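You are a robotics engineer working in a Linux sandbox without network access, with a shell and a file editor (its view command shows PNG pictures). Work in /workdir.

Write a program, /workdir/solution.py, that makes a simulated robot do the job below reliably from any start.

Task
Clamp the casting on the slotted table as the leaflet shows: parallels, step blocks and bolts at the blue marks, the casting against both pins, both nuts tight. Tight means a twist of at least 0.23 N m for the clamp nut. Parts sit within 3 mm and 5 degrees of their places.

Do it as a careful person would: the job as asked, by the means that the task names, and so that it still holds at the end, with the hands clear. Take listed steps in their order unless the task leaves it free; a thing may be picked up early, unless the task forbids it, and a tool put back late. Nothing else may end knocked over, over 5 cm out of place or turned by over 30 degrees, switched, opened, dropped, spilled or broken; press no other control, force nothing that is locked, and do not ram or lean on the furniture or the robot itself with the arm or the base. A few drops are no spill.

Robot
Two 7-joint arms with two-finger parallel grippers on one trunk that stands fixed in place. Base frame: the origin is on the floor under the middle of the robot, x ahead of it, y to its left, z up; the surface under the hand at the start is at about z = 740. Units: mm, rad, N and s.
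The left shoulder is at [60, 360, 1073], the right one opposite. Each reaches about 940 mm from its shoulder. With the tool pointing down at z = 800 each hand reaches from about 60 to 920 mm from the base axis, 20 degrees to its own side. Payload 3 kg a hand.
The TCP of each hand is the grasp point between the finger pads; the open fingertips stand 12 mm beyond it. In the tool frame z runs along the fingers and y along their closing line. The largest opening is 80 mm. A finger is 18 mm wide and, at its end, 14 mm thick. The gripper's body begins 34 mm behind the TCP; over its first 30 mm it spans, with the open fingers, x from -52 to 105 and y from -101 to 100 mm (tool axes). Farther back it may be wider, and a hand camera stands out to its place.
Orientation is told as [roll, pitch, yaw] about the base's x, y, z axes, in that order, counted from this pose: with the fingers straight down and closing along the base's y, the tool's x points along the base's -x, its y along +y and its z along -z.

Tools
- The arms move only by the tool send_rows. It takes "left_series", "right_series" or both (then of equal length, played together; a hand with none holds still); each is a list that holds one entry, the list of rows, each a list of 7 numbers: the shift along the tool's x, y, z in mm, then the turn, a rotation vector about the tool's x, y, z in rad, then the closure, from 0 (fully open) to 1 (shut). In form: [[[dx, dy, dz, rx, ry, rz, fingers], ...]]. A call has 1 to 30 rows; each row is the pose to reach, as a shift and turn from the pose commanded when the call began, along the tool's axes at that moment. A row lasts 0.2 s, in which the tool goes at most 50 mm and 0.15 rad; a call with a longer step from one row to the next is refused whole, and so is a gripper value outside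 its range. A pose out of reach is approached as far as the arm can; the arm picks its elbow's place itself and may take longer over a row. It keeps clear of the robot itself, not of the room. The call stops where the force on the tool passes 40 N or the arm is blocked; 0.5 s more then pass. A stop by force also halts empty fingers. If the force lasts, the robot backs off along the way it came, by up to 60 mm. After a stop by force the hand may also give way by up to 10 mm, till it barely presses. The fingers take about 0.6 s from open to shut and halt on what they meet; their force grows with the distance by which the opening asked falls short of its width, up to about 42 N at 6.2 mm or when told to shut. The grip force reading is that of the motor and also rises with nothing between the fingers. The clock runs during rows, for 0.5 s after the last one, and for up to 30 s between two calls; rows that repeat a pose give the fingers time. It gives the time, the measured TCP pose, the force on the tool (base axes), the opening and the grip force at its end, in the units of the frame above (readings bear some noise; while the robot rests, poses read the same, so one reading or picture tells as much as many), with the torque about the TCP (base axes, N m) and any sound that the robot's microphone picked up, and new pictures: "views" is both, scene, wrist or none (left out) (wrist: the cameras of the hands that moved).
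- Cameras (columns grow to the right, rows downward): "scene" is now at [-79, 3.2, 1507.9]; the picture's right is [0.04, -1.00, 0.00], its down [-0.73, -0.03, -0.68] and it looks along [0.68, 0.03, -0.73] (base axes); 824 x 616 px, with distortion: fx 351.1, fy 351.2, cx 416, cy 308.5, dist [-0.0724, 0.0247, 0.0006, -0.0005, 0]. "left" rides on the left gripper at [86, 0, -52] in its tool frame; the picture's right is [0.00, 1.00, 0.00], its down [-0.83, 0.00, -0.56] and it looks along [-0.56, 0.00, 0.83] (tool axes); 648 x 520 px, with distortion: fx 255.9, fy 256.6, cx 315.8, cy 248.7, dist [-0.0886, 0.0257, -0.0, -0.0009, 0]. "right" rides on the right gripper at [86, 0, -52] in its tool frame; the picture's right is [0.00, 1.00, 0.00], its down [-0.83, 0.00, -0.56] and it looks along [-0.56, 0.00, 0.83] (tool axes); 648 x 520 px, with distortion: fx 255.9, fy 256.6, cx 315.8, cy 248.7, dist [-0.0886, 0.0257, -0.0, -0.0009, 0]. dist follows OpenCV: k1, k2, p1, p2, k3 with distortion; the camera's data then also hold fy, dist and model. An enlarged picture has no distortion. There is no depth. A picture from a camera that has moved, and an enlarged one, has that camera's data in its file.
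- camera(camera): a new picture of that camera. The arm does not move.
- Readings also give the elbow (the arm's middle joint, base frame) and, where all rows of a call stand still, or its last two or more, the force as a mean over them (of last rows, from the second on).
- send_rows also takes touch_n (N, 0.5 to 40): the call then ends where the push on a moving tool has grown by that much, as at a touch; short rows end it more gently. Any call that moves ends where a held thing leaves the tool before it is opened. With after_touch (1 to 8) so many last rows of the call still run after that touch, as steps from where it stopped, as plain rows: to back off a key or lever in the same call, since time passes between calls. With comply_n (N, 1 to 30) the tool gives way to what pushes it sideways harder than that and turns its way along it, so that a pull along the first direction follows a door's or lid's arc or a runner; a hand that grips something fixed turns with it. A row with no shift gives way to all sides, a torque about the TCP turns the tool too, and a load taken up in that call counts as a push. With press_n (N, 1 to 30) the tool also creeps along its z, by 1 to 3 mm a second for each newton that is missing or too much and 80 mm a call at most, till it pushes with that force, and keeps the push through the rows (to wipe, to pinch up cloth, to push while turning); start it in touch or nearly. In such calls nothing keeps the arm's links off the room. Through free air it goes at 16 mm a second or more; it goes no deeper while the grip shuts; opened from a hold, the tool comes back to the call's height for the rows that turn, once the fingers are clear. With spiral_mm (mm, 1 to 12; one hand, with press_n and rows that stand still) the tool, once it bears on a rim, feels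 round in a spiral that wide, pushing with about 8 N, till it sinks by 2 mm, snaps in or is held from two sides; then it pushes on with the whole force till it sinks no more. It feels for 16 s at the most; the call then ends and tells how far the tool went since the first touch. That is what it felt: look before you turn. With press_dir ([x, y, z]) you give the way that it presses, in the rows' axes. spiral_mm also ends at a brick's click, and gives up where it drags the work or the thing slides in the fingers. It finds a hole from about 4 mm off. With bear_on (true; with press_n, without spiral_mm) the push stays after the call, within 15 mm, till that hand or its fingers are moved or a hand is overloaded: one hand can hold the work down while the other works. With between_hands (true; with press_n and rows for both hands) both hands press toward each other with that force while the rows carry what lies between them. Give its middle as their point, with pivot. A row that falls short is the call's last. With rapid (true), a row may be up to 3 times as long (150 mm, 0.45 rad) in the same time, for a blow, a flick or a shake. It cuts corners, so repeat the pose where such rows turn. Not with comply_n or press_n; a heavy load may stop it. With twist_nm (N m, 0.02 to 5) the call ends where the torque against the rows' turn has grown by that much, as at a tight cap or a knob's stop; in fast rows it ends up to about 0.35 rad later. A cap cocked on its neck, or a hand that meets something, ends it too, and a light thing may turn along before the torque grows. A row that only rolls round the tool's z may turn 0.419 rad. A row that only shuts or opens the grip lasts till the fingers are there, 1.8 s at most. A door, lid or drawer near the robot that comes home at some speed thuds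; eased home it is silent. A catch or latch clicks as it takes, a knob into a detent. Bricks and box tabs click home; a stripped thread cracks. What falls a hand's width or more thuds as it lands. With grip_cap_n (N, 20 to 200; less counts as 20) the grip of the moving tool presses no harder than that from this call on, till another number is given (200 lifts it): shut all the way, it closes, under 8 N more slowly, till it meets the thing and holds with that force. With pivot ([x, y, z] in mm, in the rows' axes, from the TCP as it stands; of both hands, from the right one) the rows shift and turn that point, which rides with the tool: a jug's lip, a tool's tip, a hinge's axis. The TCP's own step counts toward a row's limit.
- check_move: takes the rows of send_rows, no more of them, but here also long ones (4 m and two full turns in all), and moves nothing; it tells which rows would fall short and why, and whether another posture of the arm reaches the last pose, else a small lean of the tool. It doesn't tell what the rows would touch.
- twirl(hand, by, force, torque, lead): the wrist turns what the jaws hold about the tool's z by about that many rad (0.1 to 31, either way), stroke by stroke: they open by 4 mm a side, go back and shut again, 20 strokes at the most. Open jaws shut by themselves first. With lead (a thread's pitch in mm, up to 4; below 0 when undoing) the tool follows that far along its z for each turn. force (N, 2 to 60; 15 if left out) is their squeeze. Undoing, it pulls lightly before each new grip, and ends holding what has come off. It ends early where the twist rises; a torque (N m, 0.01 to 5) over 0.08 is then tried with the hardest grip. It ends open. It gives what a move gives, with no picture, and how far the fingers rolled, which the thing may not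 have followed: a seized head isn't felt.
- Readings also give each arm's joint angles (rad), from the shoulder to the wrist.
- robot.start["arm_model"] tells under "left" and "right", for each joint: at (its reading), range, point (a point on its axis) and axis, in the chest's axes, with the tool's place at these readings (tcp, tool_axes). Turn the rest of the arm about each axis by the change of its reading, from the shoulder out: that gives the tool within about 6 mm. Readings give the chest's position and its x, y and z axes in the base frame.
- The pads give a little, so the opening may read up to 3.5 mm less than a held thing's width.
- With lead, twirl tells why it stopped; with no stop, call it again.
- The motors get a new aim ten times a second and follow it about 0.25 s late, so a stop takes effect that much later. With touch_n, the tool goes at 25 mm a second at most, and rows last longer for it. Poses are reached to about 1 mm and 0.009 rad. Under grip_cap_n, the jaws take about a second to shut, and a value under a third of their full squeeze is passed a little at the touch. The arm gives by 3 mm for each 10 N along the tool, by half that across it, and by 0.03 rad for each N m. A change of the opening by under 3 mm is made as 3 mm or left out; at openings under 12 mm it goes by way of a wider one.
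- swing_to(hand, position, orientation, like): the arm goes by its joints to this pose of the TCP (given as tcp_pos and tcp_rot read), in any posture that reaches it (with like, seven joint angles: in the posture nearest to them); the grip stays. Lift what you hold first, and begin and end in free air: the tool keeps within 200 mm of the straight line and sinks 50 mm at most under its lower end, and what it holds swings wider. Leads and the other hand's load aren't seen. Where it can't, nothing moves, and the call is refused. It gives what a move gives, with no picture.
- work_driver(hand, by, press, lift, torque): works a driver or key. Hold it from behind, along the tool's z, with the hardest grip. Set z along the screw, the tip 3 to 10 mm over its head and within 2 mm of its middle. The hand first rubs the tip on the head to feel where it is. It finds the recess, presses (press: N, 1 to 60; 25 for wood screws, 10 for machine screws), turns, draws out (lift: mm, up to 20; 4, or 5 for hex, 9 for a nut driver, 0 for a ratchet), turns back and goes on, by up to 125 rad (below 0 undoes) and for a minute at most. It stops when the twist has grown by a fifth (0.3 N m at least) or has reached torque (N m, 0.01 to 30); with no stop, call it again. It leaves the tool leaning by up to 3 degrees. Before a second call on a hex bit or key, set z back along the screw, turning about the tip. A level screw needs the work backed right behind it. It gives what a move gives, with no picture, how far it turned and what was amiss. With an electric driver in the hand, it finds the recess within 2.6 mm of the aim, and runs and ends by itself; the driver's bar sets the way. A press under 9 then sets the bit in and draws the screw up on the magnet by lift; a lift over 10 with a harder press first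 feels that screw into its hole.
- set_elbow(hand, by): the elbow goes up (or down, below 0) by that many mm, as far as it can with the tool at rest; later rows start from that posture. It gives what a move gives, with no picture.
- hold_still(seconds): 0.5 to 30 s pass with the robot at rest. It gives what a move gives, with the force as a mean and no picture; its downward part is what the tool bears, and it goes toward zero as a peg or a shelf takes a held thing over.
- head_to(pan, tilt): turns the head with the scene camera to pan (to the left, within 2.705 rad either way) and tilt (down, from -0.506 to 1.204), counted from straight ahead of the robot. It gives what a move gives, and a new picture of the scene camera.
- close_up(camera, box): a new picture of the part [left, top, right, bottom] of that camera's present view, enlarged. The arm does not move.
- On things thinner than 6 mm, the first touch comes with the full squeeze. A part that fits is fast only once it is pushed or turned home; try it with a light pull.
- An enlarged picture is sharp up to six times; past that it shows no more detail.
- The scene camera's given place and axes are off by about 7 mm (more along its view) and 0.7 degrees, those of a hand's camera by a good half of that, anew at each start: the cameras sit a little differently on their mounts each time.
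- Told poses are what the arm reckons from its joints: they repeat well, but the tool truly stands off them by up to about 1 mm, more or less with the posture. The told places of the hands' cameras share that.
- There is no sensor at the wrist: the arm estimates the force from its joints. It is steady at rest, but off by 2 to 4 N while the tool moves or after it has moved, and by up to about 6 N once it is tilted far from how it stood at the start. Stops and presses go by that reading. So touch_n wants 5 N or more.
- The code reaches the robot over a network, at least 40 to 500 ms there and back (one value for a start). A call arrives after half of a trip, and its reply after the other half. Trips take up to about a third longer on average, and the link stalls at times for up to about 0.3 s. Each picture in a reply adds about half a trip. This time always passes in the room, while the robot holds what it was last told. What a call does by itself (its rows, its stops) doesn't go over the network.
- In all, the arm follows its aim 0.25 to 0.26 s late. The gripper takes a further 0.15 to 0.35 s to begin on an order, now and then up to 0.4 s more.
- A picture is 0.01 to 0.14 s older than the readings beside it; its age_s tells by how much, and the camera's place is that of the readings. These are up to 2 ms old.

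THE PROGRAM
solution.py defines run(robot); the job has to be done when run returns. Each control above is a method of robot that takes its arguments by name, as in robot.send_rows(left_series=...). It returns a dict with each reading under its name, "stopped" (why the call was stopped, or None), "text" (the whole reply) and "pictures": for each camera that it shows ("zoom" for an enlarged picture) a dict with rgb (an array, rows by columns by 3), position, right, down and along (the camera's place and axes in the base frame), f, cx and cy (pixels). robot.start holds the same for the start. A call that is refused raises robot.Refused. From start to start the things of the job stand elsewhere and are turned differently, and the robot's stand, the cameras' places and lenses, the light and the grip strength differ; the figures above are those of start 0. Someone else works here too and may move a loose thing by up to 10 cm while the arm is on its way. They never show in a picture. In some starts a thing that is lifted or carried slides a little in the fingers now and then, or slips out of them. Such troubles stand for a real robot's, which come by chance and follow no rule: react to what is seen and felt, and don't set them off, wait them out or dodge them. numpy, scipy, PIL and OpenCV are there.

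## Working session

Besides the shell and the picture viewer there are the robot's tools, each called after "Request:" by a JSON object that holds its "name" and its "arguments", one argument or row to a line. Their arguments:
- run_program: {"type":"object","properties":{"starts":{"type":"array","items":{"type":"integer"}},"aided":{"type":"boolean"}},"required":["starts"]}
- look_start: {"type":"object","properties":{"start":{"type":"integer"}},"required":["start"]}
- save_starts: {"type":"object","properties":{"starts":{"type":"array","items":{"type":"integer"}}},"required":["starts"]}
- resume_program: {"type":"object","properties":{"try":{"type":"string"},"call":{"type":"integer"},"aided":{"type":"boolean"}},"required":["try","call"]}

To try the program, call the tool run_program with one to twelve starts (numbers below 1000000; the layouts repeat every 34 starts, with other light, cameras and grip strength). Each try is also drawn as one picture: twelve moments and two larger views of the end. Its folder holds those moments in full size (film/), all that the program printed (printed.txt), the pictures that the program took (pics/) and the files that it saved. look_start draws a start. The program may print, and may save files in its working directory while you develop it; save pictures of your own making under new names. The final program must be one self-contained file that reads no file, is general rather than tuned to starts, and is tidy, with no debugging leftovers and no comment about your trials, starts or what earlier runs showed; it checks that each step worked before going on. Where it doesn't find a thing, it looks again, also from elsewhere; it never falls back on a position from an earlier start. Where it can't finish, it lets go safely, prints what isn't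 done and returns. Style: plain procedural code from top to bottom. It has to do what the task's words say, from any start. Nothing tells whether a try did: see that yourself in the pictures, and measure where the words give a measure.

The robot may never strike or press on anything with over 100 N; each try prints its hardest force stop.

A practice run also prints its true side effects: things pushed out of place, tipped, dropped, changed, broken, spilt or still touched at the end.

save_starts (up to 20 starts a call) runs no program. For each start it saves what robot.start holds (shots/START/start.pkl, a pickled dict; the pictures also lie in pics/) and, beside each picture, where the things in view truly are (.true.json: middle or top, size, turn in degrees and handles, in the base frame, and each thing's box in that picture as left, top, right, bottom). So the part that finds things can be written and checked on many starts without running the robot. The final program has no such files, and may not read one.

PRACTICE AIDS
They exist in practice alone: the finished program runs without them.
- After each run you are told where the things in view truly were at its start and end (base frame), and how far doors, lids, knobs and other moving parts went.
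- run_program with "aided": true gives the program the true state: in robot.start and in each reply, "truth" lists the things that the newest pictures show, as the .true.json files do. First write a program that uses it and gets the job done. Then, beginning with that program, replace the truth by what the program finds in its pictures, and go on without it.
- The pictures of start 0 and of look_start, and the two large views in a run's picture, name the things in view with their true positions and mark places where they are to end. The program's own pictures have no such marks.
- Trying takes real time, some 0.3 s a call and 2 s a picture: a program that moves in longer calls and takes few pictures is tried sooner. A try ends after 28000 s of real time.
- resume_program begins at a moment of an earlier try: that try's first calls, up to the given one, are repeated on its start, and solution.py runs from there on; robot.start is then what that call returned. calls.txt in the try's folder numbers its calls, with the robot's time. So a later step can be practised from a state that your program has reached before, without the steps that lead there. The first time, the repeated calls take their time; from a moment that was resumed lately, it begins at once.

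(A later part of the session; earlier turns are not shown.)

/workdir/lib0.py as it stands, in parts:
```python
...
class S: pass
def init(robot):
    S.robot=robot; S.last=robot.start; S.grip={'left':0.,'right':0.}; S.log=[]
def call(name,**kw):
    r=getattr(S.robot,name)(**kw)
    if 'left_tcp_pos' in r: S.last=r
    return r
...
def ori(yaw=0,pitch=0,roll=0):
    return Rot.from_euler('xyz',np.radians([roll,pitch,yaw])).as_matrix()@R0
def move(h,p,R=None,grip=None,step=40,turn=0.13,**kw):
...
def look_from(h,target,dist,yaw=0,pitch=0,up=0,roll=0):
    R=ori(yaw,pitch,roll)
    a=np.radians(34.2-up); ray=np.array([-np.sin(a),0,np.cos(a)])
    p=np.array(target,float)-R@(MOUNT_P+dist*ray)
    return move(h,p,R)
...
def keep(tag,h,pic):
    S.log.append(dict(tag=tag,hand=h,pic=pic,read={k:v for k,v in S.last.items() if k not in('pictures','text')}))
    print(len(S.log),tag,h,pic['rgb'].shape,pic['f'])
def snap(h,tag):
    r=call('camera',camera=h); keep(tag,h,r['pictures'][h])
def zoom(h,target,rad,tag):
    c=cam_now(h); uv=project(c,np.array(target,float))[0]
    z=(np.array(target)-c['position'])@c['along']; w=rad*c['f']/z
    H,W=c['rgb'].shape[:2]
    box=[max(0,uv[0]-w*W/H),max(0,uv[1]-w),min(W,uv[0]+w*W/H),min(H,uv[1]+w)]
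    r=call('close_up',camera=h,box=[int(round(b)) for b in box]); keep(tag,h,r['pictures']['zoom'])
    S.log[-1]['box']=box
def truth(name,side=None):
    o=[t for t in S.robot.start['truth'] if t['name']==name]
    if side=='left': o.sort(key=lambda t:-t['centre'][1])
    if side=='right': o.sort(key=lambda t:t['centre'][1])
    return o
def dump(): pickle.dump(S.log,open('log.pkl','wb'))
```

Request:
{"name": "run_program", "arguments": {
  "starts": [0],
  "aided": true
}}

```text
start 0: the program ran to its end; ended at 41 s after 29 calls; force stops 0; side effects: none; picture: runs/003_start0/film.png
truly, at the start (base frame, mm): slotted table middle [654.0, 73.0, 756.0], turned -76.0 degrees; aluminium casting middle [788.0, 478.0, 764.0], turned 18.0 degrees; stop pin middle [577.0, 510.0, 763.0], turned 59.0 degrees; tee bolt middle [557.0, 392.0, 796.0], turned -97.0 degrees; steel parallel middle [814.0, -295.0, 757.0], turned -169.0 degrees; step block middle [688.0, 278.0, 773.0], turned -176.0 degrees; strap clamp middle [663.0, 399.0, 766.0], turned -97.0 degrees; clamp washer middle [631.0, 302.0, 762.0], turned -97.0 degrees; stop pin middle [477.0, -298.0, 763.0], turned 46.0 degrees; tee bolt middle [551.0, -241.0, 796.0], turned -90.0 degrees; steel parallel middle [727.0, -278.0, 761.0], turned -146.0 degrees; step block middle [701.0, -167.0, 773.0], turned 148.0 degrees; strap clamp middle [656.0, -260.0, 766.0], turned -90.0 degrees; clamp washer middle [636.0, -160.0, 762.0], turned -90.0 degrees; clamp nut middle [497.0, 372.0, 754.0], turned 73.0 degrees; clamp nut middle [580.0, -97.0, 754.0], turned -51.0 degrees
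truly, at the end (base frame, mm): slotted table middle [654.0, 73.0, 756.0], turned -76.0 degrees; aluminium casting middle [788.0, 478.0, 764.0], turned 18.0 degrees; stop pin middle [577.0, 510.0, 763.0], turned 59.0 degrees; tee bolt middle [557.0, 392.0, 796.0], turned -97.0 degrees; steel parallel middle [814.0, -295.0, 757.0], turned -169.0 degrees; step block middle [688.0, 278.0, 773.0], turned -176.0 degrees; strap clamp middle [663.0, 399.0, 766.0], turned -97.0 degrees; clamp washer middle [631.0, 302.0, 762.0], turned -97.0 degrees; stop pin middle [477.0, -298.0, 763.0], turned 46.0 degrees; tee bolt middle [551.0, -241.0, 796.0], turned -90.0 degrees; steel parallel middle [727.0, -278.0, 761.0], turned -146.0 degrees; step block middle [701.0, -167.0, 773.0], turned 148.0 degrees; strap clamp middle [656.0, -260.0, 766.0], turned -90.0 degrees; clamp washer middle [636.0, -160.0, 762.0], turned -90.0 degrees; clamp nut middle [497.0, 372.0, 754.0], turned 73.0 degrees; clamp nut middle [580.0, -97.0, 754.0], turned -51.0 degrees
.7]
right_wrist_torque: [-0.09, 0.05, -0.07]
right_gripper_width: 79.9
right_grip_force: 0.0
right_joint angles: [0.656, 0.723, -0.056, 1.349, 0.044, 1.065, 1.475]
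right_elbow: [277.1, -198.9, 1254.9]
right joints allow a turn about the tool's z of: [0.698, -5.411]
chest position: [0.1, -0.1, 1073.0]
chest axes: [[1.0, 0.0, 0.0], [0.0, 1.0, 0.0], [0.0, 0.0, 1.0]]
head pan, tilt: [0.038, 0.824]
7 table right (520, 648, 3) 255.9
8 table right (520, 648, 3) 490.0
time: 24.6
left_tcp_pos: [499.4, 449.8, 1050.1]
left_tcp_rot: [0.0, 0.0, 0.0]
left_wrist_force: [1.3, 1.5, -1.0]
left_wrist_torque: [-0.14, 0.21, -0.18]
left_gripper_width: 79.9
left_grip_force: 0.0
left_joint angles: [-0.079, -0.274, -0.119, 2.426, -0.038, 0.988, -0.169]
left_elbow: [53.1, 369.0, 1398.9]
right_tcp_pos: [641.2, 120.1, 956.7]
right_tcp_rot: [0.0, 0.003, 1.819]
right_wrist_force: [-0.4, -0.7, -0.2]
right_wrist_torque: [-0.03, -0.07, -0.17]
right_gripper_width: 79.9
right_grip_force: 0.1
right_joint angles: [0.435, 0.819, 0.396, 1.189, -0.311, 1.194, -0.988]
right_elbow: [302.9, -212.0, 1232.9]
right joints allow a turn about the tool's z of: [3.316, -2.793]
chest position: [0.1, -0.1, 1073.0]
chest axes: [[1.0, 0.0, 0.0], [0.0, 1.0, 0.0], [0.0, 0.0, 1.0]]
head pan, tilt: [0.038, 0.824]
9 table right (520, 648, 3) 255.9
10 table right (520, 648, 3) 474.6
time: 29.4
left_tcp_pos: [499.6, 449.7, 1050.0]
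left_tcp_rot: [0.0, 0.0, 0.0]
left_wrist_force: [1.1, 0.8, -0.5]
left_wrist_torque: [-0.09, 0.22, -0.13]
left_gripper_width: 79.9
left_grip_force: 0.1
left_joint angles: [-0.079, -0.272, -0.119, 2.426, -0.038, 0.988, -0.169]
left_elbow: [53.1, 369.0, 1398.9]
right_tcp_pos: [584.4, 54.8, 863.3]
right_tcp_rot: [0.009, -0.431, 0.237]
right_wrist_force: [0.8, -1.1, 1.5]
right_wrist_torque: [-0.01, 0.14, -0.11]
right_gripper_width: 79.9
right_grip_force: 0.1
right_joint angles: [0.864, 0.552, -0.215, 2.023, -0.36, 0.199, 0.803]
right_elbow: [225.0, -193.1, 1300.0]
right joints allow a turn about the tool's z of: [2.269, -4.887]
chest position: [0.1, -0.1, 1073.0]
chest axes: [[1.0, 0.0, 0.0], [0.0, 1.0, 0.0], [0.0, 0.0, 1.0]]
head pan, tilt: [0.038, 0.824]
11 table right (520, 648, 3) 255.9
12 table right (520, 648, 3) 446.5
13 slot right (520, 648, 3) 1281.1
14 hole right (520, 648, 3) 1860.3
15 leaflet right (520, 648, 3) 255.9
16 leaflet right (520, 648, 3) 670.4
17 leaflet right (520, 648, 3) 667.2
18 leaflet right (520, 648, 3) 676.3
19 leaflet right (520, 648, 3) 673.3
1798915442.2817495
```

```bash
cd /workdir; ls runs runs/003_start0; head -3 runs/003_start0/printed.txt; cat > mont.py <<'EOF'
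import sys,cv2,numpy as np,glob
# usage: mont.py out cols scale files...
out,cols,sc=sys.argv[1],int(sys.argv[2]),float(sys.argv[3])
ims=[]
for f in sys.argv[4:]:
    im=cv2.imread(f); h,w=im.shape[:2]; W,H=int(648*sc),int(520*sc); k=min(W/w,H/h)
    im=cv2.resize(im,(int(w*k),int(h*k)),interpolation=cv2.INTER_AREA); c=np.zeros((H,W,3),np.uint8); c[:im.shape[0],:im.shape[1]]=im
    cv2.putText(c,f.split('/')[-1][:-4],(3,14),0,0.5,(0,255,255),1); ims.append(c)
while len(ims)%cols: ims.append(ims[0]*0)
cv2.imwrite(out,np.vstack([np.hstack(ims[i:i+cols]) for i in range(0,len(ims),cols)]))
EOF
ls runs/003_start0/pics/*.png | tr '\n' ' '; cd runs/003_start0/pics; python3 ../../../mont.py ../../../m.png 3 1 $(ls 0*.png | sed -n '4p;5p;9p;16p;17p;18p'); python3 ../../../mont.py ../../../m2.png 2 1 $(ls 0*.png | sed -n '19,22p')
```

```text
runs:
001_start0
003_start0

runs/003_start0:
calls.txt
film
film.png
log.pkl
pics
printed.txt
solution.py
/workdir/runs/003_start0 ['.link', 'solution.py', 'printed.txt', 'pics'] 1798915414.5781236
time: 3.9
left_tcp_pos: [499.3, 449.7, 1050.4]
runs/003_start0/pics/000_left.png runs/003_start0/pics/000_right.png runs/003_start0/pics/000_scene.png runs/003_start0/pics/003_right.png runs/003_start0/pics/004_zoom.png runs/003_start0/pics/007_right.png runs/003_start0/pics/008_zoom.png runs/003_start0/pics/011_right.png runs/003_start0/pics/012_zoom.png runs/003_start0/pics/015_right.png runs/003_start0/pics/016_zoom.png runs/003_start0/pics/019_right.png runs/003_start0/pics/020_zoom.png runs/003_start0/pics/022_right.png runs/003_start0/pics/024_zoom.png runs/003_start0/pics/026_zoom.png runs/003_start0/pics/027_zoom.png runs/003_start0/pics/030_right.png runs/003_start0/pics/031_zoom.png runs/003_start0/pics/032_zoom.png runs/003_start0/pics/033_zoom.png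 runs/003_start0/pics/034_zoom.png 
```

View /workdir/m.png

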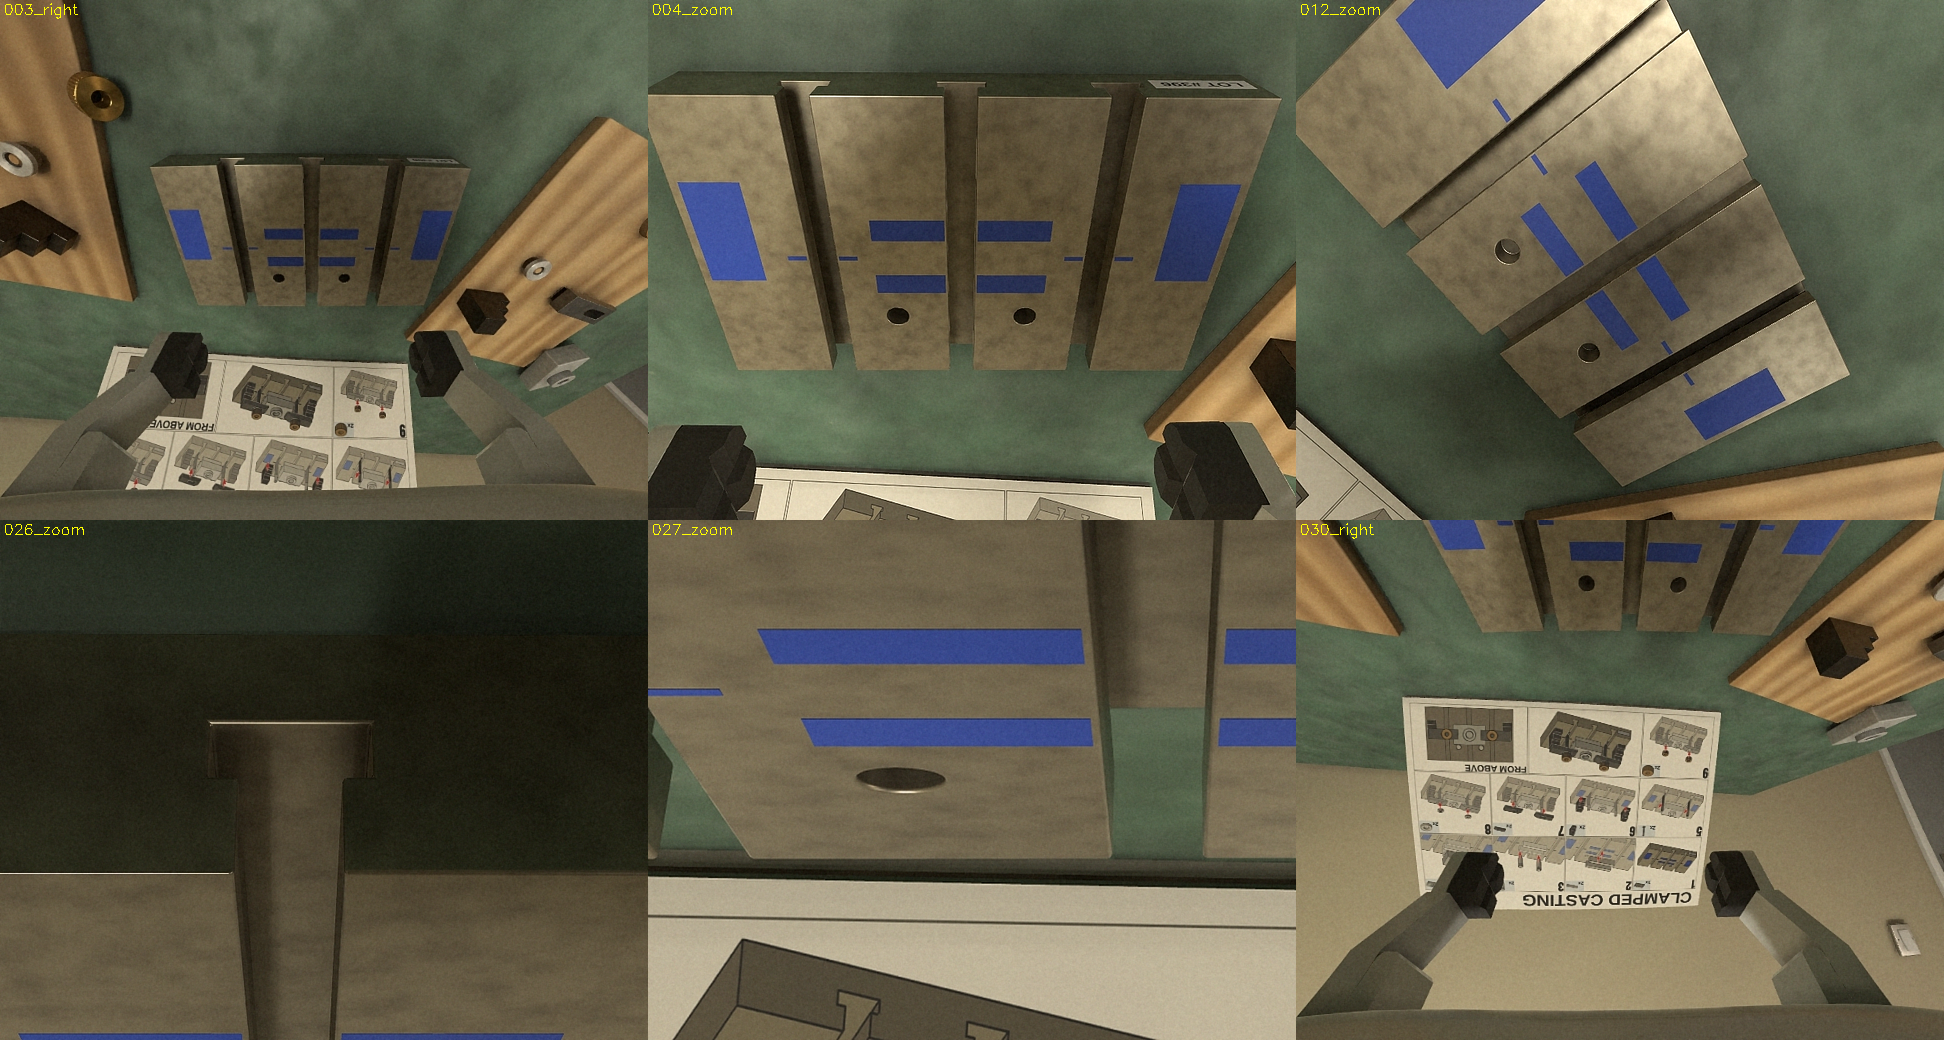

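View /workdir/m2.png

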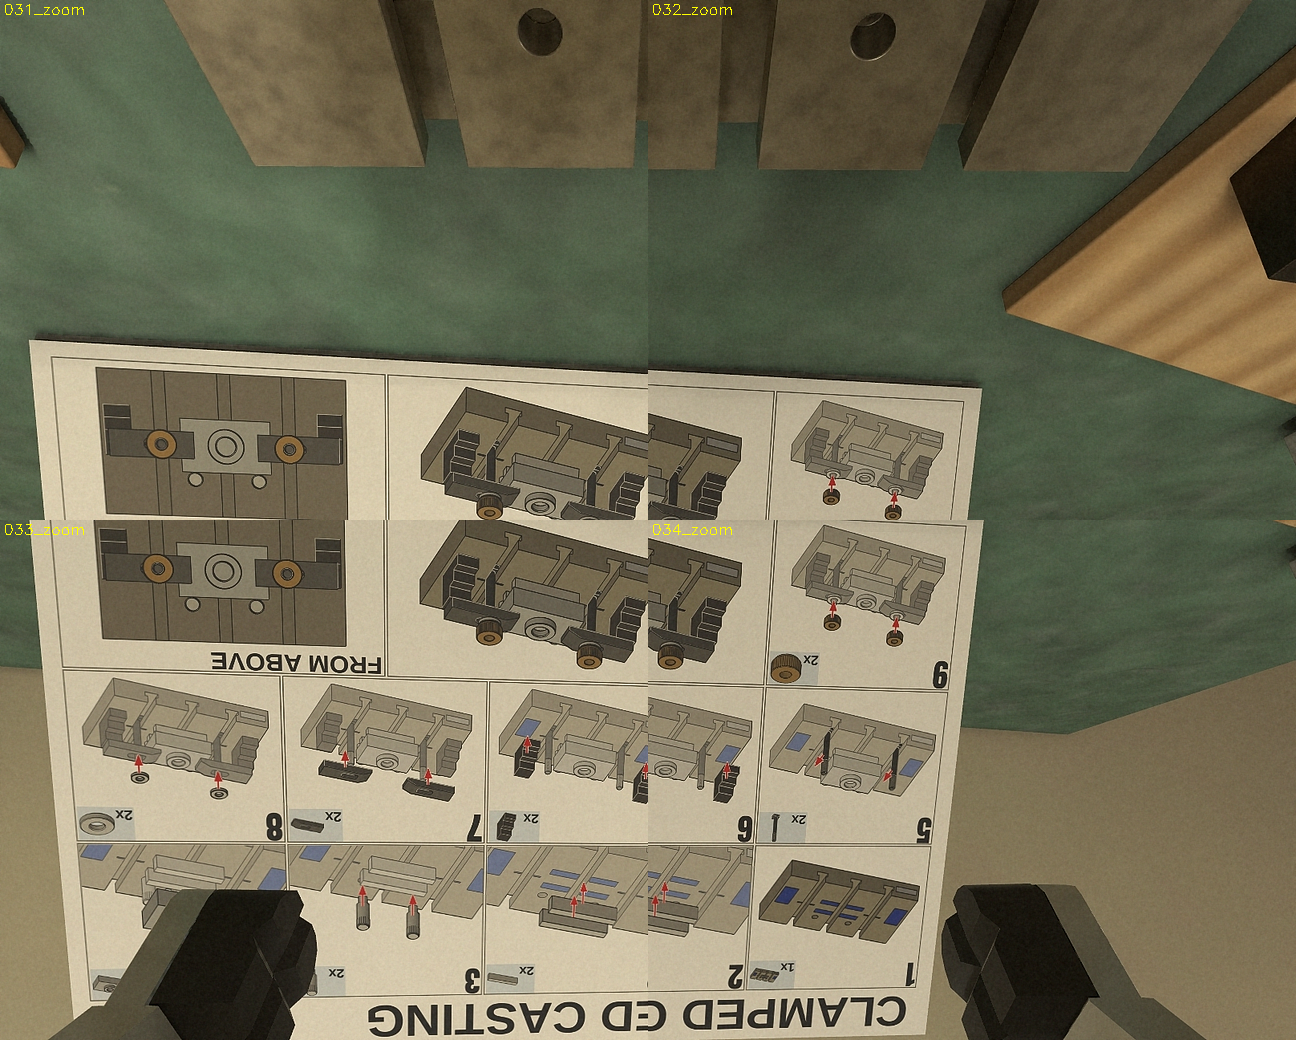

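```bash
cd /workdir; cat > body.py <<'EOF'
def run(robot):
    init(robot)
    T=np.array(truth('slotted table')[0]['centre'])+[0,0,16]
    move('left',[500,450,1050])
    move('right',[680,60,950],ori(14,-35))
    for box in ([125,178,235,250],[215,178,335,262],[205,250,300,320],[275,250,370,320],[120,250,215,320]):
        r=call('close_up',camera='right',box=box); keep('leaflet','right',r['pictures']['zoom'])
    move('right',[600,-100,1000],ori(0))
    for name,rad in [('step block',42),('strap clamp',50),('clamp washer',22),('clamp nut',25),('tee bolt',55),('stop pin',32),('steel parallel',50)]:
        t=truth(name,'right')[0] if name!='steel parallel' else truth(name,'left')[0]
        c=np.array(t['centre'])
        for yaw,pitch,up,d in [(0,-15,0,230),(75,0,-5,230),(-60,0,30,220)]:
            look_from('right',c,d,yaw,pitch,up); zoom('right',c,rad,name)
    move('right',[500,-300,1050],ori(0))
    c=np.array(truth('aluminium casting')[0]['centre'])
    for yaw,pitch,up,d in [(0,-15,0,230),(75,0,-5,230),(20,0,30,220)]:
        look_from('left',c,d,yaw,pitch,up); zoom('left',c,55,'casting')
    move('left',[500,400,1050],ori(0))
    for yaw,d,pitch,up in [(14,220,0,25),(70,230,0,15),(-50,230,0,15),(-76,240,0,25),(14,200,-25,0)]:
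        look_from('left',T,d,yaw,pitch,up); zoom('left',T,110,'table')
    move('left',[500,400,1050],ori(0))
    # gripper seen by the other hand
    move('right',[560,-100,1000],ori(0))
    move('left',[560,220,1060],ori(-90,-50)); snap('left','hand')
    move('right',[560,-100,1000],ori(90),grip=1); snap('left','hand')
    zoom('left',[560,-100,1015],55,'hand')
    move('right',[560,-100,1000],ori(0),grip=0);zoom('left',[560,-60,1030],110,'hand')
    dump()
EOF
cat lib0.py body.py > solution.py
```

```text
(no output)
```

Request:
{"name": "run_program", "arguments": {
  "starts": [0],
  "aided": true
}}

```text
start 0: the program ran to its end; ended at 157 s after 77 calls; force stops 0; side effects: none; picture: runs/004_start0/film.png
truly, at the start (base frame, mm): slotted table middle [654.0, 73.0, 756.0], turned -76.0 degrees; aluminium casting middle [788.0, 478.0, 764.0], turned 18.0 degrees; stop pin middle [577.0, 510.0, 763.0], turned 59.0 degrees; tee bolt middle [557.0, 392.0, 796.0], turned -97.0 degrees; steel parallel middle [814.0, -295.0, 757.0], turned -169.0 degrees; step block middle [688.0, 278.0, 773.0], turned -176.0 degrees; strap clamp middle [663.0, 399.0, 766.0], turned -97.0 degrees; clamp washer middle [631.0, 302.0, 762.0], turned -97.0 degrees; stop pin middle [477.0, -298.0, 763.0], turned 46.0 degrees; tee bolt middle [551.0, -241.0, 796.0], turned -90.0 degrees; steel parallel middle [727.0, -278.0, 761.0], turned -146.0 degrees; step block middle [701.0, -167.0, 773.0], turned 148.0 degrees; strap clamp middle [656.0, -260.0, 766.0], turned -90.0 degrees; clamp washer middle [636.0, -160.0, 762.0], turned -90.0 degrees; clamp nut middle [497.0, 372.0, 754.0], turned 73.0 degrees; clamp nut middle [580.0, -97.0, 754.0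], turned -51.0 degrees
truly, at the end (base frame, mm): slotted table middle [654.0, 73.0, 756.0], turned -76.0 degrees; aluminium casting middle [788.0, 478.0, 764.0], turned 18.0 degrees; stop pin middle [577.0, 510.0, 763.0], turned 59.0 degrees; tee bolt middle [557.0, 392.0, 796.0], turned -97.0 degrees; steel parallel middle [814.0, -295.0, 757.0], turned -169.0 degrees; step block middle [688.0, 278.0, 773.0], turned -176.0 degrees; strap clamp middle [663.0, 399.0, 766.0], turned -97.0 degrees; clamp washer middle [631.0, 302.0, 762.0], turned -97.0 degrees; stop pin middle [477.0, -298.0, 763.0], turned 46.0 degrees; tee bolt middle [551.0, -241.0, 796.0], turned -90.0 degrees; steel parallel middle [727.0, -278.0, 761.0], turned -146.0 degrees; step block middle [701.0, -167.0, 773.0], turned 148.0 degrees; strap clamp middle [656.0, -260.0, 766.0], turned -90.0 degrees; clamp washer middle [636.0, -160.0, 762.0], turned -90.0 degrees; clamp nut middle [497.0, 372.0, 754.0], turned 73.0 degrees; clamp nut middle [580.0, -97.0, 754.0], turned -51.0 degrees
1 leaflet right (520, 648, 3) 1396.4
2 leaflet right (520, 648, 3) 1358.8
3 leaflet right (520, 648, 3) 1703.2
4 leaflet right (520, 648, 3) 1727.5
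5 leaflet right (520, 648, 3) 1596.8
6 step block right (520, 648, 3) 1407.2
7 step block right (520, 648, 3) 1404.2
8 step block right (520, 648, 3) 1079.2
9 strap clamp right (520, 648, 3) 1172.6
10 strap clamp right (520, 648, 3) 1175.1
11 strap clamp right (520, 648, 3) 909.2
12 clamp washer right (520, 648, 3) 2714.1
13 clamp washer right (520, 648, 3) 2663.7
14 clamp washer right (520, 648, 3) 2081.2
15 clamp nut right (520, 648, 3) 2361.9
16 clamp nut right (520, 648, 3) 2369.3
17 clamp nut right (520, 648, 3) 1829.9
18 tee bolt right (520, 648, 3) 1070.2
19 tee bolt right (520, 648, 3) 1065.8
20 tee bolt right (520, 648, 3) 822.4
21 stop pin right (520, 648, 3) 1854.7
22 stop pin right (520, 648, 3) 1830.4
23 stop pin right (520, 648, 3) 1423.4
24 steel parallel right (520, 648, 3) 1180.2
25 steel parallel right (520, 648, 3) 1184.8
26 steel parallel right (520, 648, 3) 910.3
27 casting left (520, 648, 3) 1077.1
28 casting left (520, 648, 3) 1065.8
29 casting left (520, 648, 3) 836.1
30 table left (520, 648, 3) 440.3
31 table left (520, 648, 3) 490.0
32 table left (520, 648, 3) 490.0
33 table left (520, 648, 3) 476.1
34 table left (520, 648, 3) 445.3
35 hand left (520, 648, 3) 255.9
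36 hand left (520, 648, 3) 255.9
37 hand left (520, 648, 3) 1950.1
38 hand left (520, 648, 3) 859.7
```

```bash
cd /workdir; cat > lm.py <<'EOF'
import sys,cv2,numpy as np,pickle
# lm.py run out cols scale idx...   (montage of logged pictures, turned upright)
run,out,cols,sc=sys.argv[1],sys.argv[2],int(sys.argv[3]),float(sys.argv[4])
L=pickle.load(open(f'runs/{run}/log.pkl','rb')); ims=[]
for a in sys.argv[5:]:
  r=[int(x) for x in a.split('-')]
  for i in range(r[0],r[-1]+1):
    im=L[i-1]['pic']['rgb'][::-1,::-1,::-1]; im=(255*(im/255.)**0.7).astype(np.uint8)
    h,w=im.shape[:2]; W,H=int(648*sc),int(520*sc); k=min(W/w,H/h)
    im=cv2.resize(im,(int(w*k),int(h*k)),interpolation=cv2.INTER_AREA); c=np.zeros((H,W,3),np.uint8); c[:im.shape[0],:im.shape[1]]=im
    cv2.putText(c,str(i),(3,14),0,0.5,(0,255,255),1); ims.append(c)
while len(ims)%cols: ims.append(ims[0]*0)
cv2.imwrite(out,np.vstack([np.hstack(ims[i:i+cols]) for i in range(0,len(ims),cols)]))
EOF
python3 lm.py 004_start0 m.png 3 0.9 1-5 38; python3 lm.py 004_start0 m2.png 6 0.5 6-29; python3 lm.py 004_start0 m3.png 3 0.8 35-37
```

```text
(no output)
```

View /workdir/m.png

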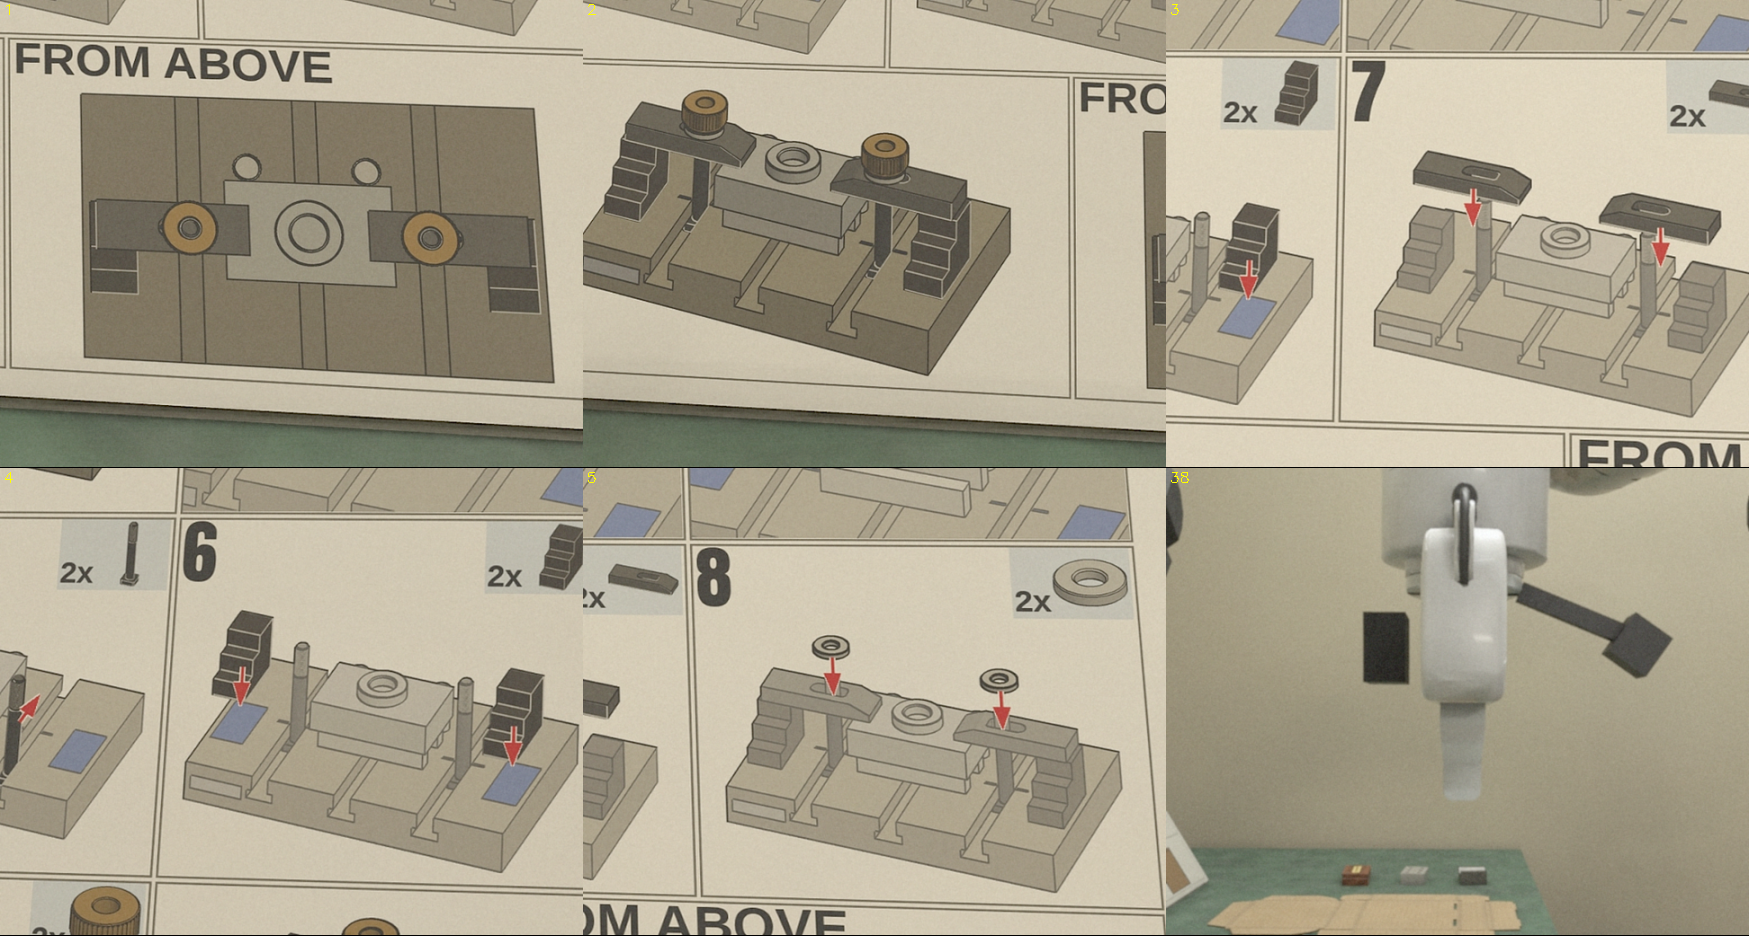

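View /workdir/m2.png

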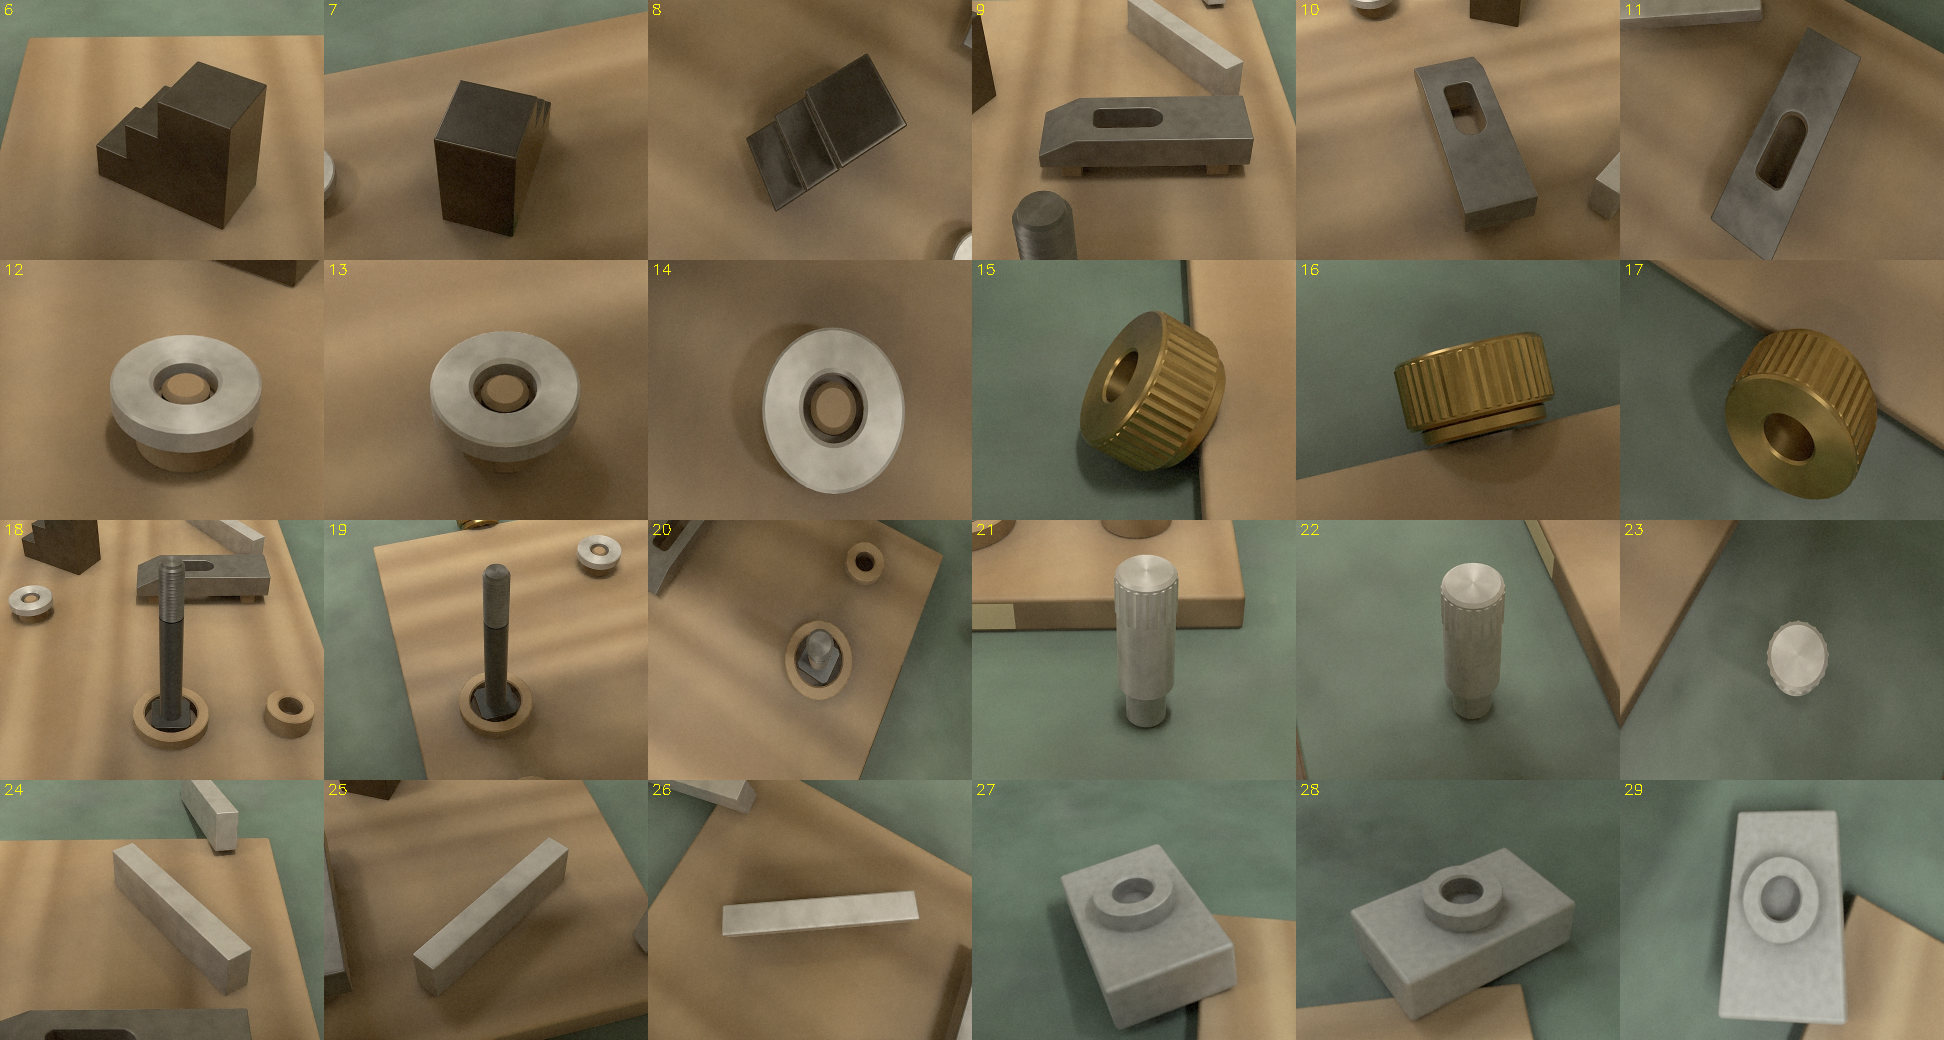

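View /workdir/m3.png

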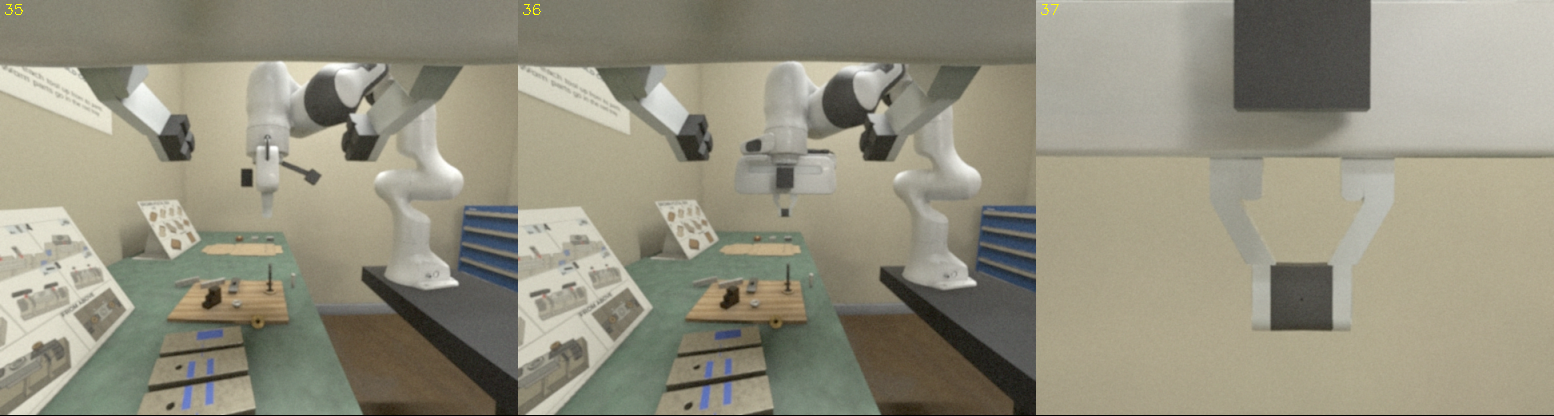

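```bash
cd /workdir; cat > cal0.py <<'EOF'
import pickle,numpy as np,cv2
from scipy.spatial.transform import Rotation as Rot
from scipy.optimize import least_squares
np.set_printoptions(precision=2,suppress=True,linewidth=160)
L=pickle.load(open('runs/003_start0/log.pkl','rb'))+pickle.load(open('runs/004_start0/log.pkl','rb'))
def camR(p):
    M=np.stack([p['right'],p['down'],p['along']],1); u,s,v=np.linalg.svd(M); return u@v
def back(p,uv,z,R=None,c=None):
    R=camR(p) if R is None else R; c=p['position'] if c is None else c
    d=np.c_[(uv[:,0]-p['cx'])/p['f'],(uv[:,1]-p['cy'])/p['f'],np.ones(len(uv))]@R.T
    return c+d*((z-c[2])/d[:,2])[:,None]
a=np.radians(14); RT=Rot.from_euler('z',a).as_matrix(); T=np.array([654,73,772.])
if __name__=='__main__':
  for e in L:
    p=e['pic']
    if e['tag']!='table' or 'dist' in p: continue
    im=p['rgb'].astype(np.float32); b=(im[...,2]-im[...,0])/(im.sum(2)+10)
    cs,_=cv2.findContours((cv2.GaussianBlur(b,(0,0),0.8)>0.08).astype(np.uint8),0,1)
    print(e['hand'],p['position'],p['f'],p['cx'],p['cy'],e.get('box'))
    o=[]
    for c in cs:
        if len(c)<20: continue
        P=(back(p,c[:,0].astype(float),772)-T)@RT
        o.append(np.r_[P.min(0)[0],P.max(0)[0],P.min(0)[1],P.max(0)[1]])
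    if e is L[1] or e is L[3]: print(np.array(sorted(o,key=lambda r:r[2])))
  # told mount
  R0=np.diag([-1.,1,-1])
  for h in('left','right'):
    o=[]
    for e in L:
        if e['hand']!=h: continue
        r=e['read']; R=Rot.from_euler('xyz',r[h+'_tcp_rot']).as_matrix()@R0
        o.append(np.r_[R.T@(e['pic']['position']-r[h+'_tcp_pos']),np.degrees(Rot.from_matrix(R.T@camR(e['pic'])).as_euler('zyx'))])
    print(h,np.mean(o,0),np.std(o,0))
EOF
python3 cal0.py
```

```text
right [533.8  41.3 953.8] 494.0 321.6 259.1 [np.float64(157.16237989900736), np.float64(120.6023098620215), np.float64(476.15841367989384), np.float64(376.5867814145847)]
[[ -37.51   11.77 -119.89  -94.89]
 [  -1.62    0.01  -82.5   -74.83]
 [  -1.16   -0.06  -59.42  -52.22]
 [   9.19   18.55  -44.43  -13.05]
 [ -19.67  -10.1   -44.38  -12.97]
 [   9.05   18.4     1.75   32.91]
 [ -19.79  -10.23    1.87   33.18]
 [  -1.46    0.17   40.78   47.96]
 [  -1.52    0.11   63.01   70.22]
 [ -37.18   11.17   83.09  107.65]]
right [619.7  62.7 990. ] 436.4 321.4 470.2 [np.float64(141.18504515965859), 0, np.float64(492.3781171172226), np.float64(270.3222019560462)]
[[ -40.31    8.64 -119.42  -94.74]
 [  -4.24   -2.59  -82.17  -74.35]
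 [  -3.9    -2.64  -59.49  -52.03]
 [   6.17   16.11  -44.35  -12.86]
 [ -22.32  -12.43  -44.09  -12.91]
 [   6.48   16.44    1.65   33.11]
 [ -22.09  -12.12    1.77   33.3 ]
 [  -3.75   -2.07   40.61   48.45]
 [  -3.81   -1.72   62.87   70.77]
 [ -39.13    9.43   82.95  107.57]]
right [629.    0.8 989.2] 491.6 327.8 401.6 [np.float64(155.5023382529975), np.float64(53.65514268050869), np.float64(471.164366770918), np.float64(306.9641779109387)]
right [605.  130.4 989.1] 490.0 326.7 402.3 [np.float64(155.56538833711377), np.float64(53.400219573962204), np.float64(471.59388127526904), np.float64(307.00333119100037)]
right [ 663.9   36.5 1008.9] 474.6 325.4 497.0 [np.float64(153.4207291605213), np.float64(1.3367174354394251), np.float64(476.14360969369045), np.float64(260.3118684805752)]
right [487.5  29.7 874.4] 446.5 322.7 256.3 [np.float64(141.20277586936987), np.float64(109.63836890207384), np.float64(491.2475472922418), np.float64(390.53849411795875)]
left [616.3  63.9 990.8] 440.3 324.2 468.4 [np.float64(140.99944127903353), 0, np.float64(489.11728006646246), np.float64(273.8494412817124)]
left [628.5   1.1 990.1] 490.0 320.4 401.3 [np.float64(159.03659334277305), np.float64(53.907573491937924), np.float64(474.72520243337294), np.float64(307.2379388115551)]
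left [604.  130.8 989.8] 490.0 322.5 400.3 [np.float64(157.9580469401043), np.float64(54.126008003026215), np.float64(474.1989789406107), np.float64(307.89959541084)]
left [ 644.5  111.5 1010.7] 476.1 324.4 496.7 [np.float64(154.4780156837214), np.float64(2.179083142666286), np.float64(476.05193731433735), np.float64(260.23223013019765)]
left [485.6  30.2 875.3] 445.3 323.6 260.1 [np.float64(140.31085882854302), np.float64(107.85058343255253), np.float64(490.99517670274054), np.float64(389.2639249365382)]
left [ 87.57  -0.31 -53.19  89.94 -34.21  -0.03] [0.29 0.21 0.26 0.14 0.06 0.12]
right [ 86.77  -1.41 -51.89  90.   -34.22   0.02] [0.3  0.43 0.26 0.13 0.08 0.09]
```

```bash
cd /workdir; cat > cal1.py <<'EOF'
from cal0 import *
# mark corners by line fits; bundle adjustment with free mark dimensions
def marks(g):
    a0,a1,b0,b1,s0,s1,t0,t1=g
    o=[]
    for s in(1,-1):
        o.append((a0,a1,s*b0,s*b1))
        for k in(1,-1): o.append((k*s0,k*s1,s*t0,s*t1))
    return o
def outline(g):
    P=[];D=[]
    for x0,x1,y0,y1 in marks(g):
        C=np.array([[x0,y0,0],[x1,y0,0],[x1,y1,0],[x0,y1,0]],float)
        for i in range(4):
            for t in np.linspace(.15,.85,6): P.append(C[i]*(1-t)+C[(i+1)%4]*t); d=C[(i+1)%4]-C[i]; D.append(d/np.linalg.norm(d))
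    return np.array(P),np.array(D)
def cam(e,m):
    p=e['pic']; R=camR(p); return R@Rot.from_rotvec(m[3:6]/100).as_matrix(), p['position']+R@m[:3]
def proj(e,m,P):
    R,c=cam(e,m); q=(P-c)@R; p=e['pic']; return q[:,:2]/q[:,2:]*p['f']*(1+m[6]/1000)+[p['cx'],p['cy']]
V=[e for e in L if e['tag']=='table' and 'dist' not in e['pic']]
def unpack(x): return {'right':x[:7],'left':x[7:14]},Rot.from_euler('z',x[16]).as_matrix(),np.r_[x[14:16],x[17]],x[18:]
x=np.r_[np.zeros(14),654,73,np.radians(14),772,-36.5,12,89,113.5,9.5,19,7.3,38.7]
if __name__=='__main__':
  obs=[]
  for e in V:
    p=e['pic']; im=p['rgb'].astype(np.float32); b=(im[...,2]-im[...,0])
    e['b']=cv2.GaussianBlur(b,(0,0),0.7)
    m=(b/(im.sum(2)+10)>0.08); ys,xs=np.nonzero(cv2.erode(m.astype(np.uint8),np.ones((3,3))))
    Q=(back(p,np.c_[xs,ys].astype(float),772)-T)@RT
    s=(abs(Q[:,1])<47)&(abs(Q[:,0])<30); lo,hi=np.percentile(Q[s],[1,99],axis=0); e['off']=RT@((lo+hi)/2)
  for it in range(4):
    M,Rt,t,g=unpack(x); P,D=outline(g); obs=[]
    for e in V:
        W=P@Rt.T+t+(e['off'] if it==0 else 0); u=proj(e,M[e['hand']],W); d=proj(e,M[e['hand']],W+D@Rt.T*.1)-u; d/=np.linalg.norm(d,axis=1)[:,None]; n=d[:,::-1]*[1,-1]
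        k=np.arange(-6,6.01,.25); S=(u[:,None]+n[:,None]*k[None,:,None]).astype(np.float32)
        pr=cv2.remap(e['b'],S[...,0],S[...,1],cv2.INTER_CUBIC); gr=abs(pr[:,4:]-pr[:,:-4]); w=np.maximum(gr-.6*gr.max(1,keepdims=True),0)+1e-9; o=(w*k[2:-2]).sum(1)/w.sum(1)
        ok=(gr.max(1)>8)&(u.min(1)>8)&(u[:,0]<640)&(u[:,1]<512); obs.append((u+n*o[:,None],n,ok))
    def res(x,sep=False):
        M,Rt,t,g=unpack(x); W=outline(g)[0]@Rt.T+t
        r=[((proj(e,M[e['hand']],W)-m)*n).sum(1)[ok] for e,(m,n,ok) in zip(V,obs)]
        return r if sep else np.r_[np.concatenate(r),x[6]*FIX,x[13]*FIX,(x[17]-772)*FZ]
    FIX,FZ=10,0
    x=least_squares(res,x,loss='soft_l1',f_scale=.5).x
    print(x[:7],x[7:14],x[14:18],np.degrees(x[16]),x[18:]); print([round(float(np.sqrt(np.mean(r**2))),2) for r in res(x,True)])
  pickle.dump(x,open('cal0.pkl','wb'))
  FIX,FZ=0,0
  x=least_squares(res,x,loss='soft_l1',f_scale=.5).x
  print(x[:7],x[7:14],x[14:18],np.degrees(x[16]),x[18:]); print([round(float(np.sqrt(np.mean(r**2))),2) for r in res(x,True)])
  for s in range(6):
    d=pickle.load(open(f'shots/{s}/start.pkl','rb'))
    for h in('left','right'):
        R=Rot.from_euler('xyz',d[h+'_tcp_rot']).as_matrix()@np.diag([-1.,1,-1]); print(R.T@(d['pictures'][h]['position']-d[h+'_tcp_pos']),end=' ')
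    print()
EOF
python3 cal1.py
```

```text
[ 3.22  0.44  5.11 -0.36  1.08  0.13 -0.  ] [ 1.26  2.44 -3.61 -0.3   0.65 -0.39  0.  ] [654.55  73.23   0.24 772.36] 13.941113677818748 [-36.05  12.02  87.13 111.31   9.    19.02   7.04  38.06]
[0.17, 0.4, 0.25, 0.29, 0.49, 0.21, 1.69, 1.25, 0.53, 0.37, 0.86]
[ 3.18  0.68  5.1  -0.29  1.1   0.13 -0.  ] [ 0.95  2.05 -4.24 -0.56  0.79 -0.38 -0.  ] [654.56  73.22   0.24 772.5 ] 13.95491069077014 [-36.03  12.05  87.13 111.15   9.    19.03   7.05  38.06]
[0.16, 0.37, 0.24, 0.31, 0.52, 0.2, 0.26, 0.41, 0.55, 0.31, 0.28]
[ 3.18  0.69  5.1  -0.29  1.1   0.13 -0.  ] [ 0.95  2.06 -4.25 -0.56  0.79 -0.38 -0.  ] [654.56  73.23   0.24 772.5 ] 13.955791702988977 [-36.03  12.04  87.13 111.15   9.    19.03   7.05  38.06]
[0.16, 0.37, 0.24, 0.31, 0.52, 0.2, 0.27, 0.42, 0.55, 0.31, 0.28]
[ 3.18  0.69  5.1  -0.29  1.1   0.13 -0.  ] [ 0.95  2.06 -4.25 -0.56  0.79 -0.38 -0.  ] [654.56  73.23   0.24 772.5 ] 13.955794690419236 [-36.03  12.04  87.13 111.15   9.    19.03   7.05  38.06]
[0.16, 0.37, 0.24, 0.31, 0.52, 0.2, 0.26, 0.42, 0.55, 0.31, 0.28]
[ 3.21  0.93  6.38 -0.21  1.09  0.12 -6.59] [ 0.96  2.34 -2.95 -0.47  0.79 -0.38 -6.56] [654.56  73.23   0.24 772.61] 13.957188652550721 [-36.01  12.04  87.08 111.13   9.    19.02   7.04  38.05]
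[0.14, 0.31, 0.27, 0.35, 0.48, 0.21, 0.29, 0.39, 0.54, 0.33, 0.27]
[ 87.7  -0.3 -53. ] [ 86.4  -1.6 -52.1] 
[ 87.7   -0.48 -53.4 ] [ 86.8  -1.4 -52. ] 
[ 87.6  -0.4 -53.2] [ 86.6   -1.43 -51.9 ] 
[ 87.61  -0.5  -53.12] [ 86.6  -1.5 -51.7] 
[ 87.5  -0.5 -53.1] [ 86.8   -1.43 -51.8 ] 
[ 87.49  -0.1  -53.28] [ 86.6  -1.5 -51.8] 
```

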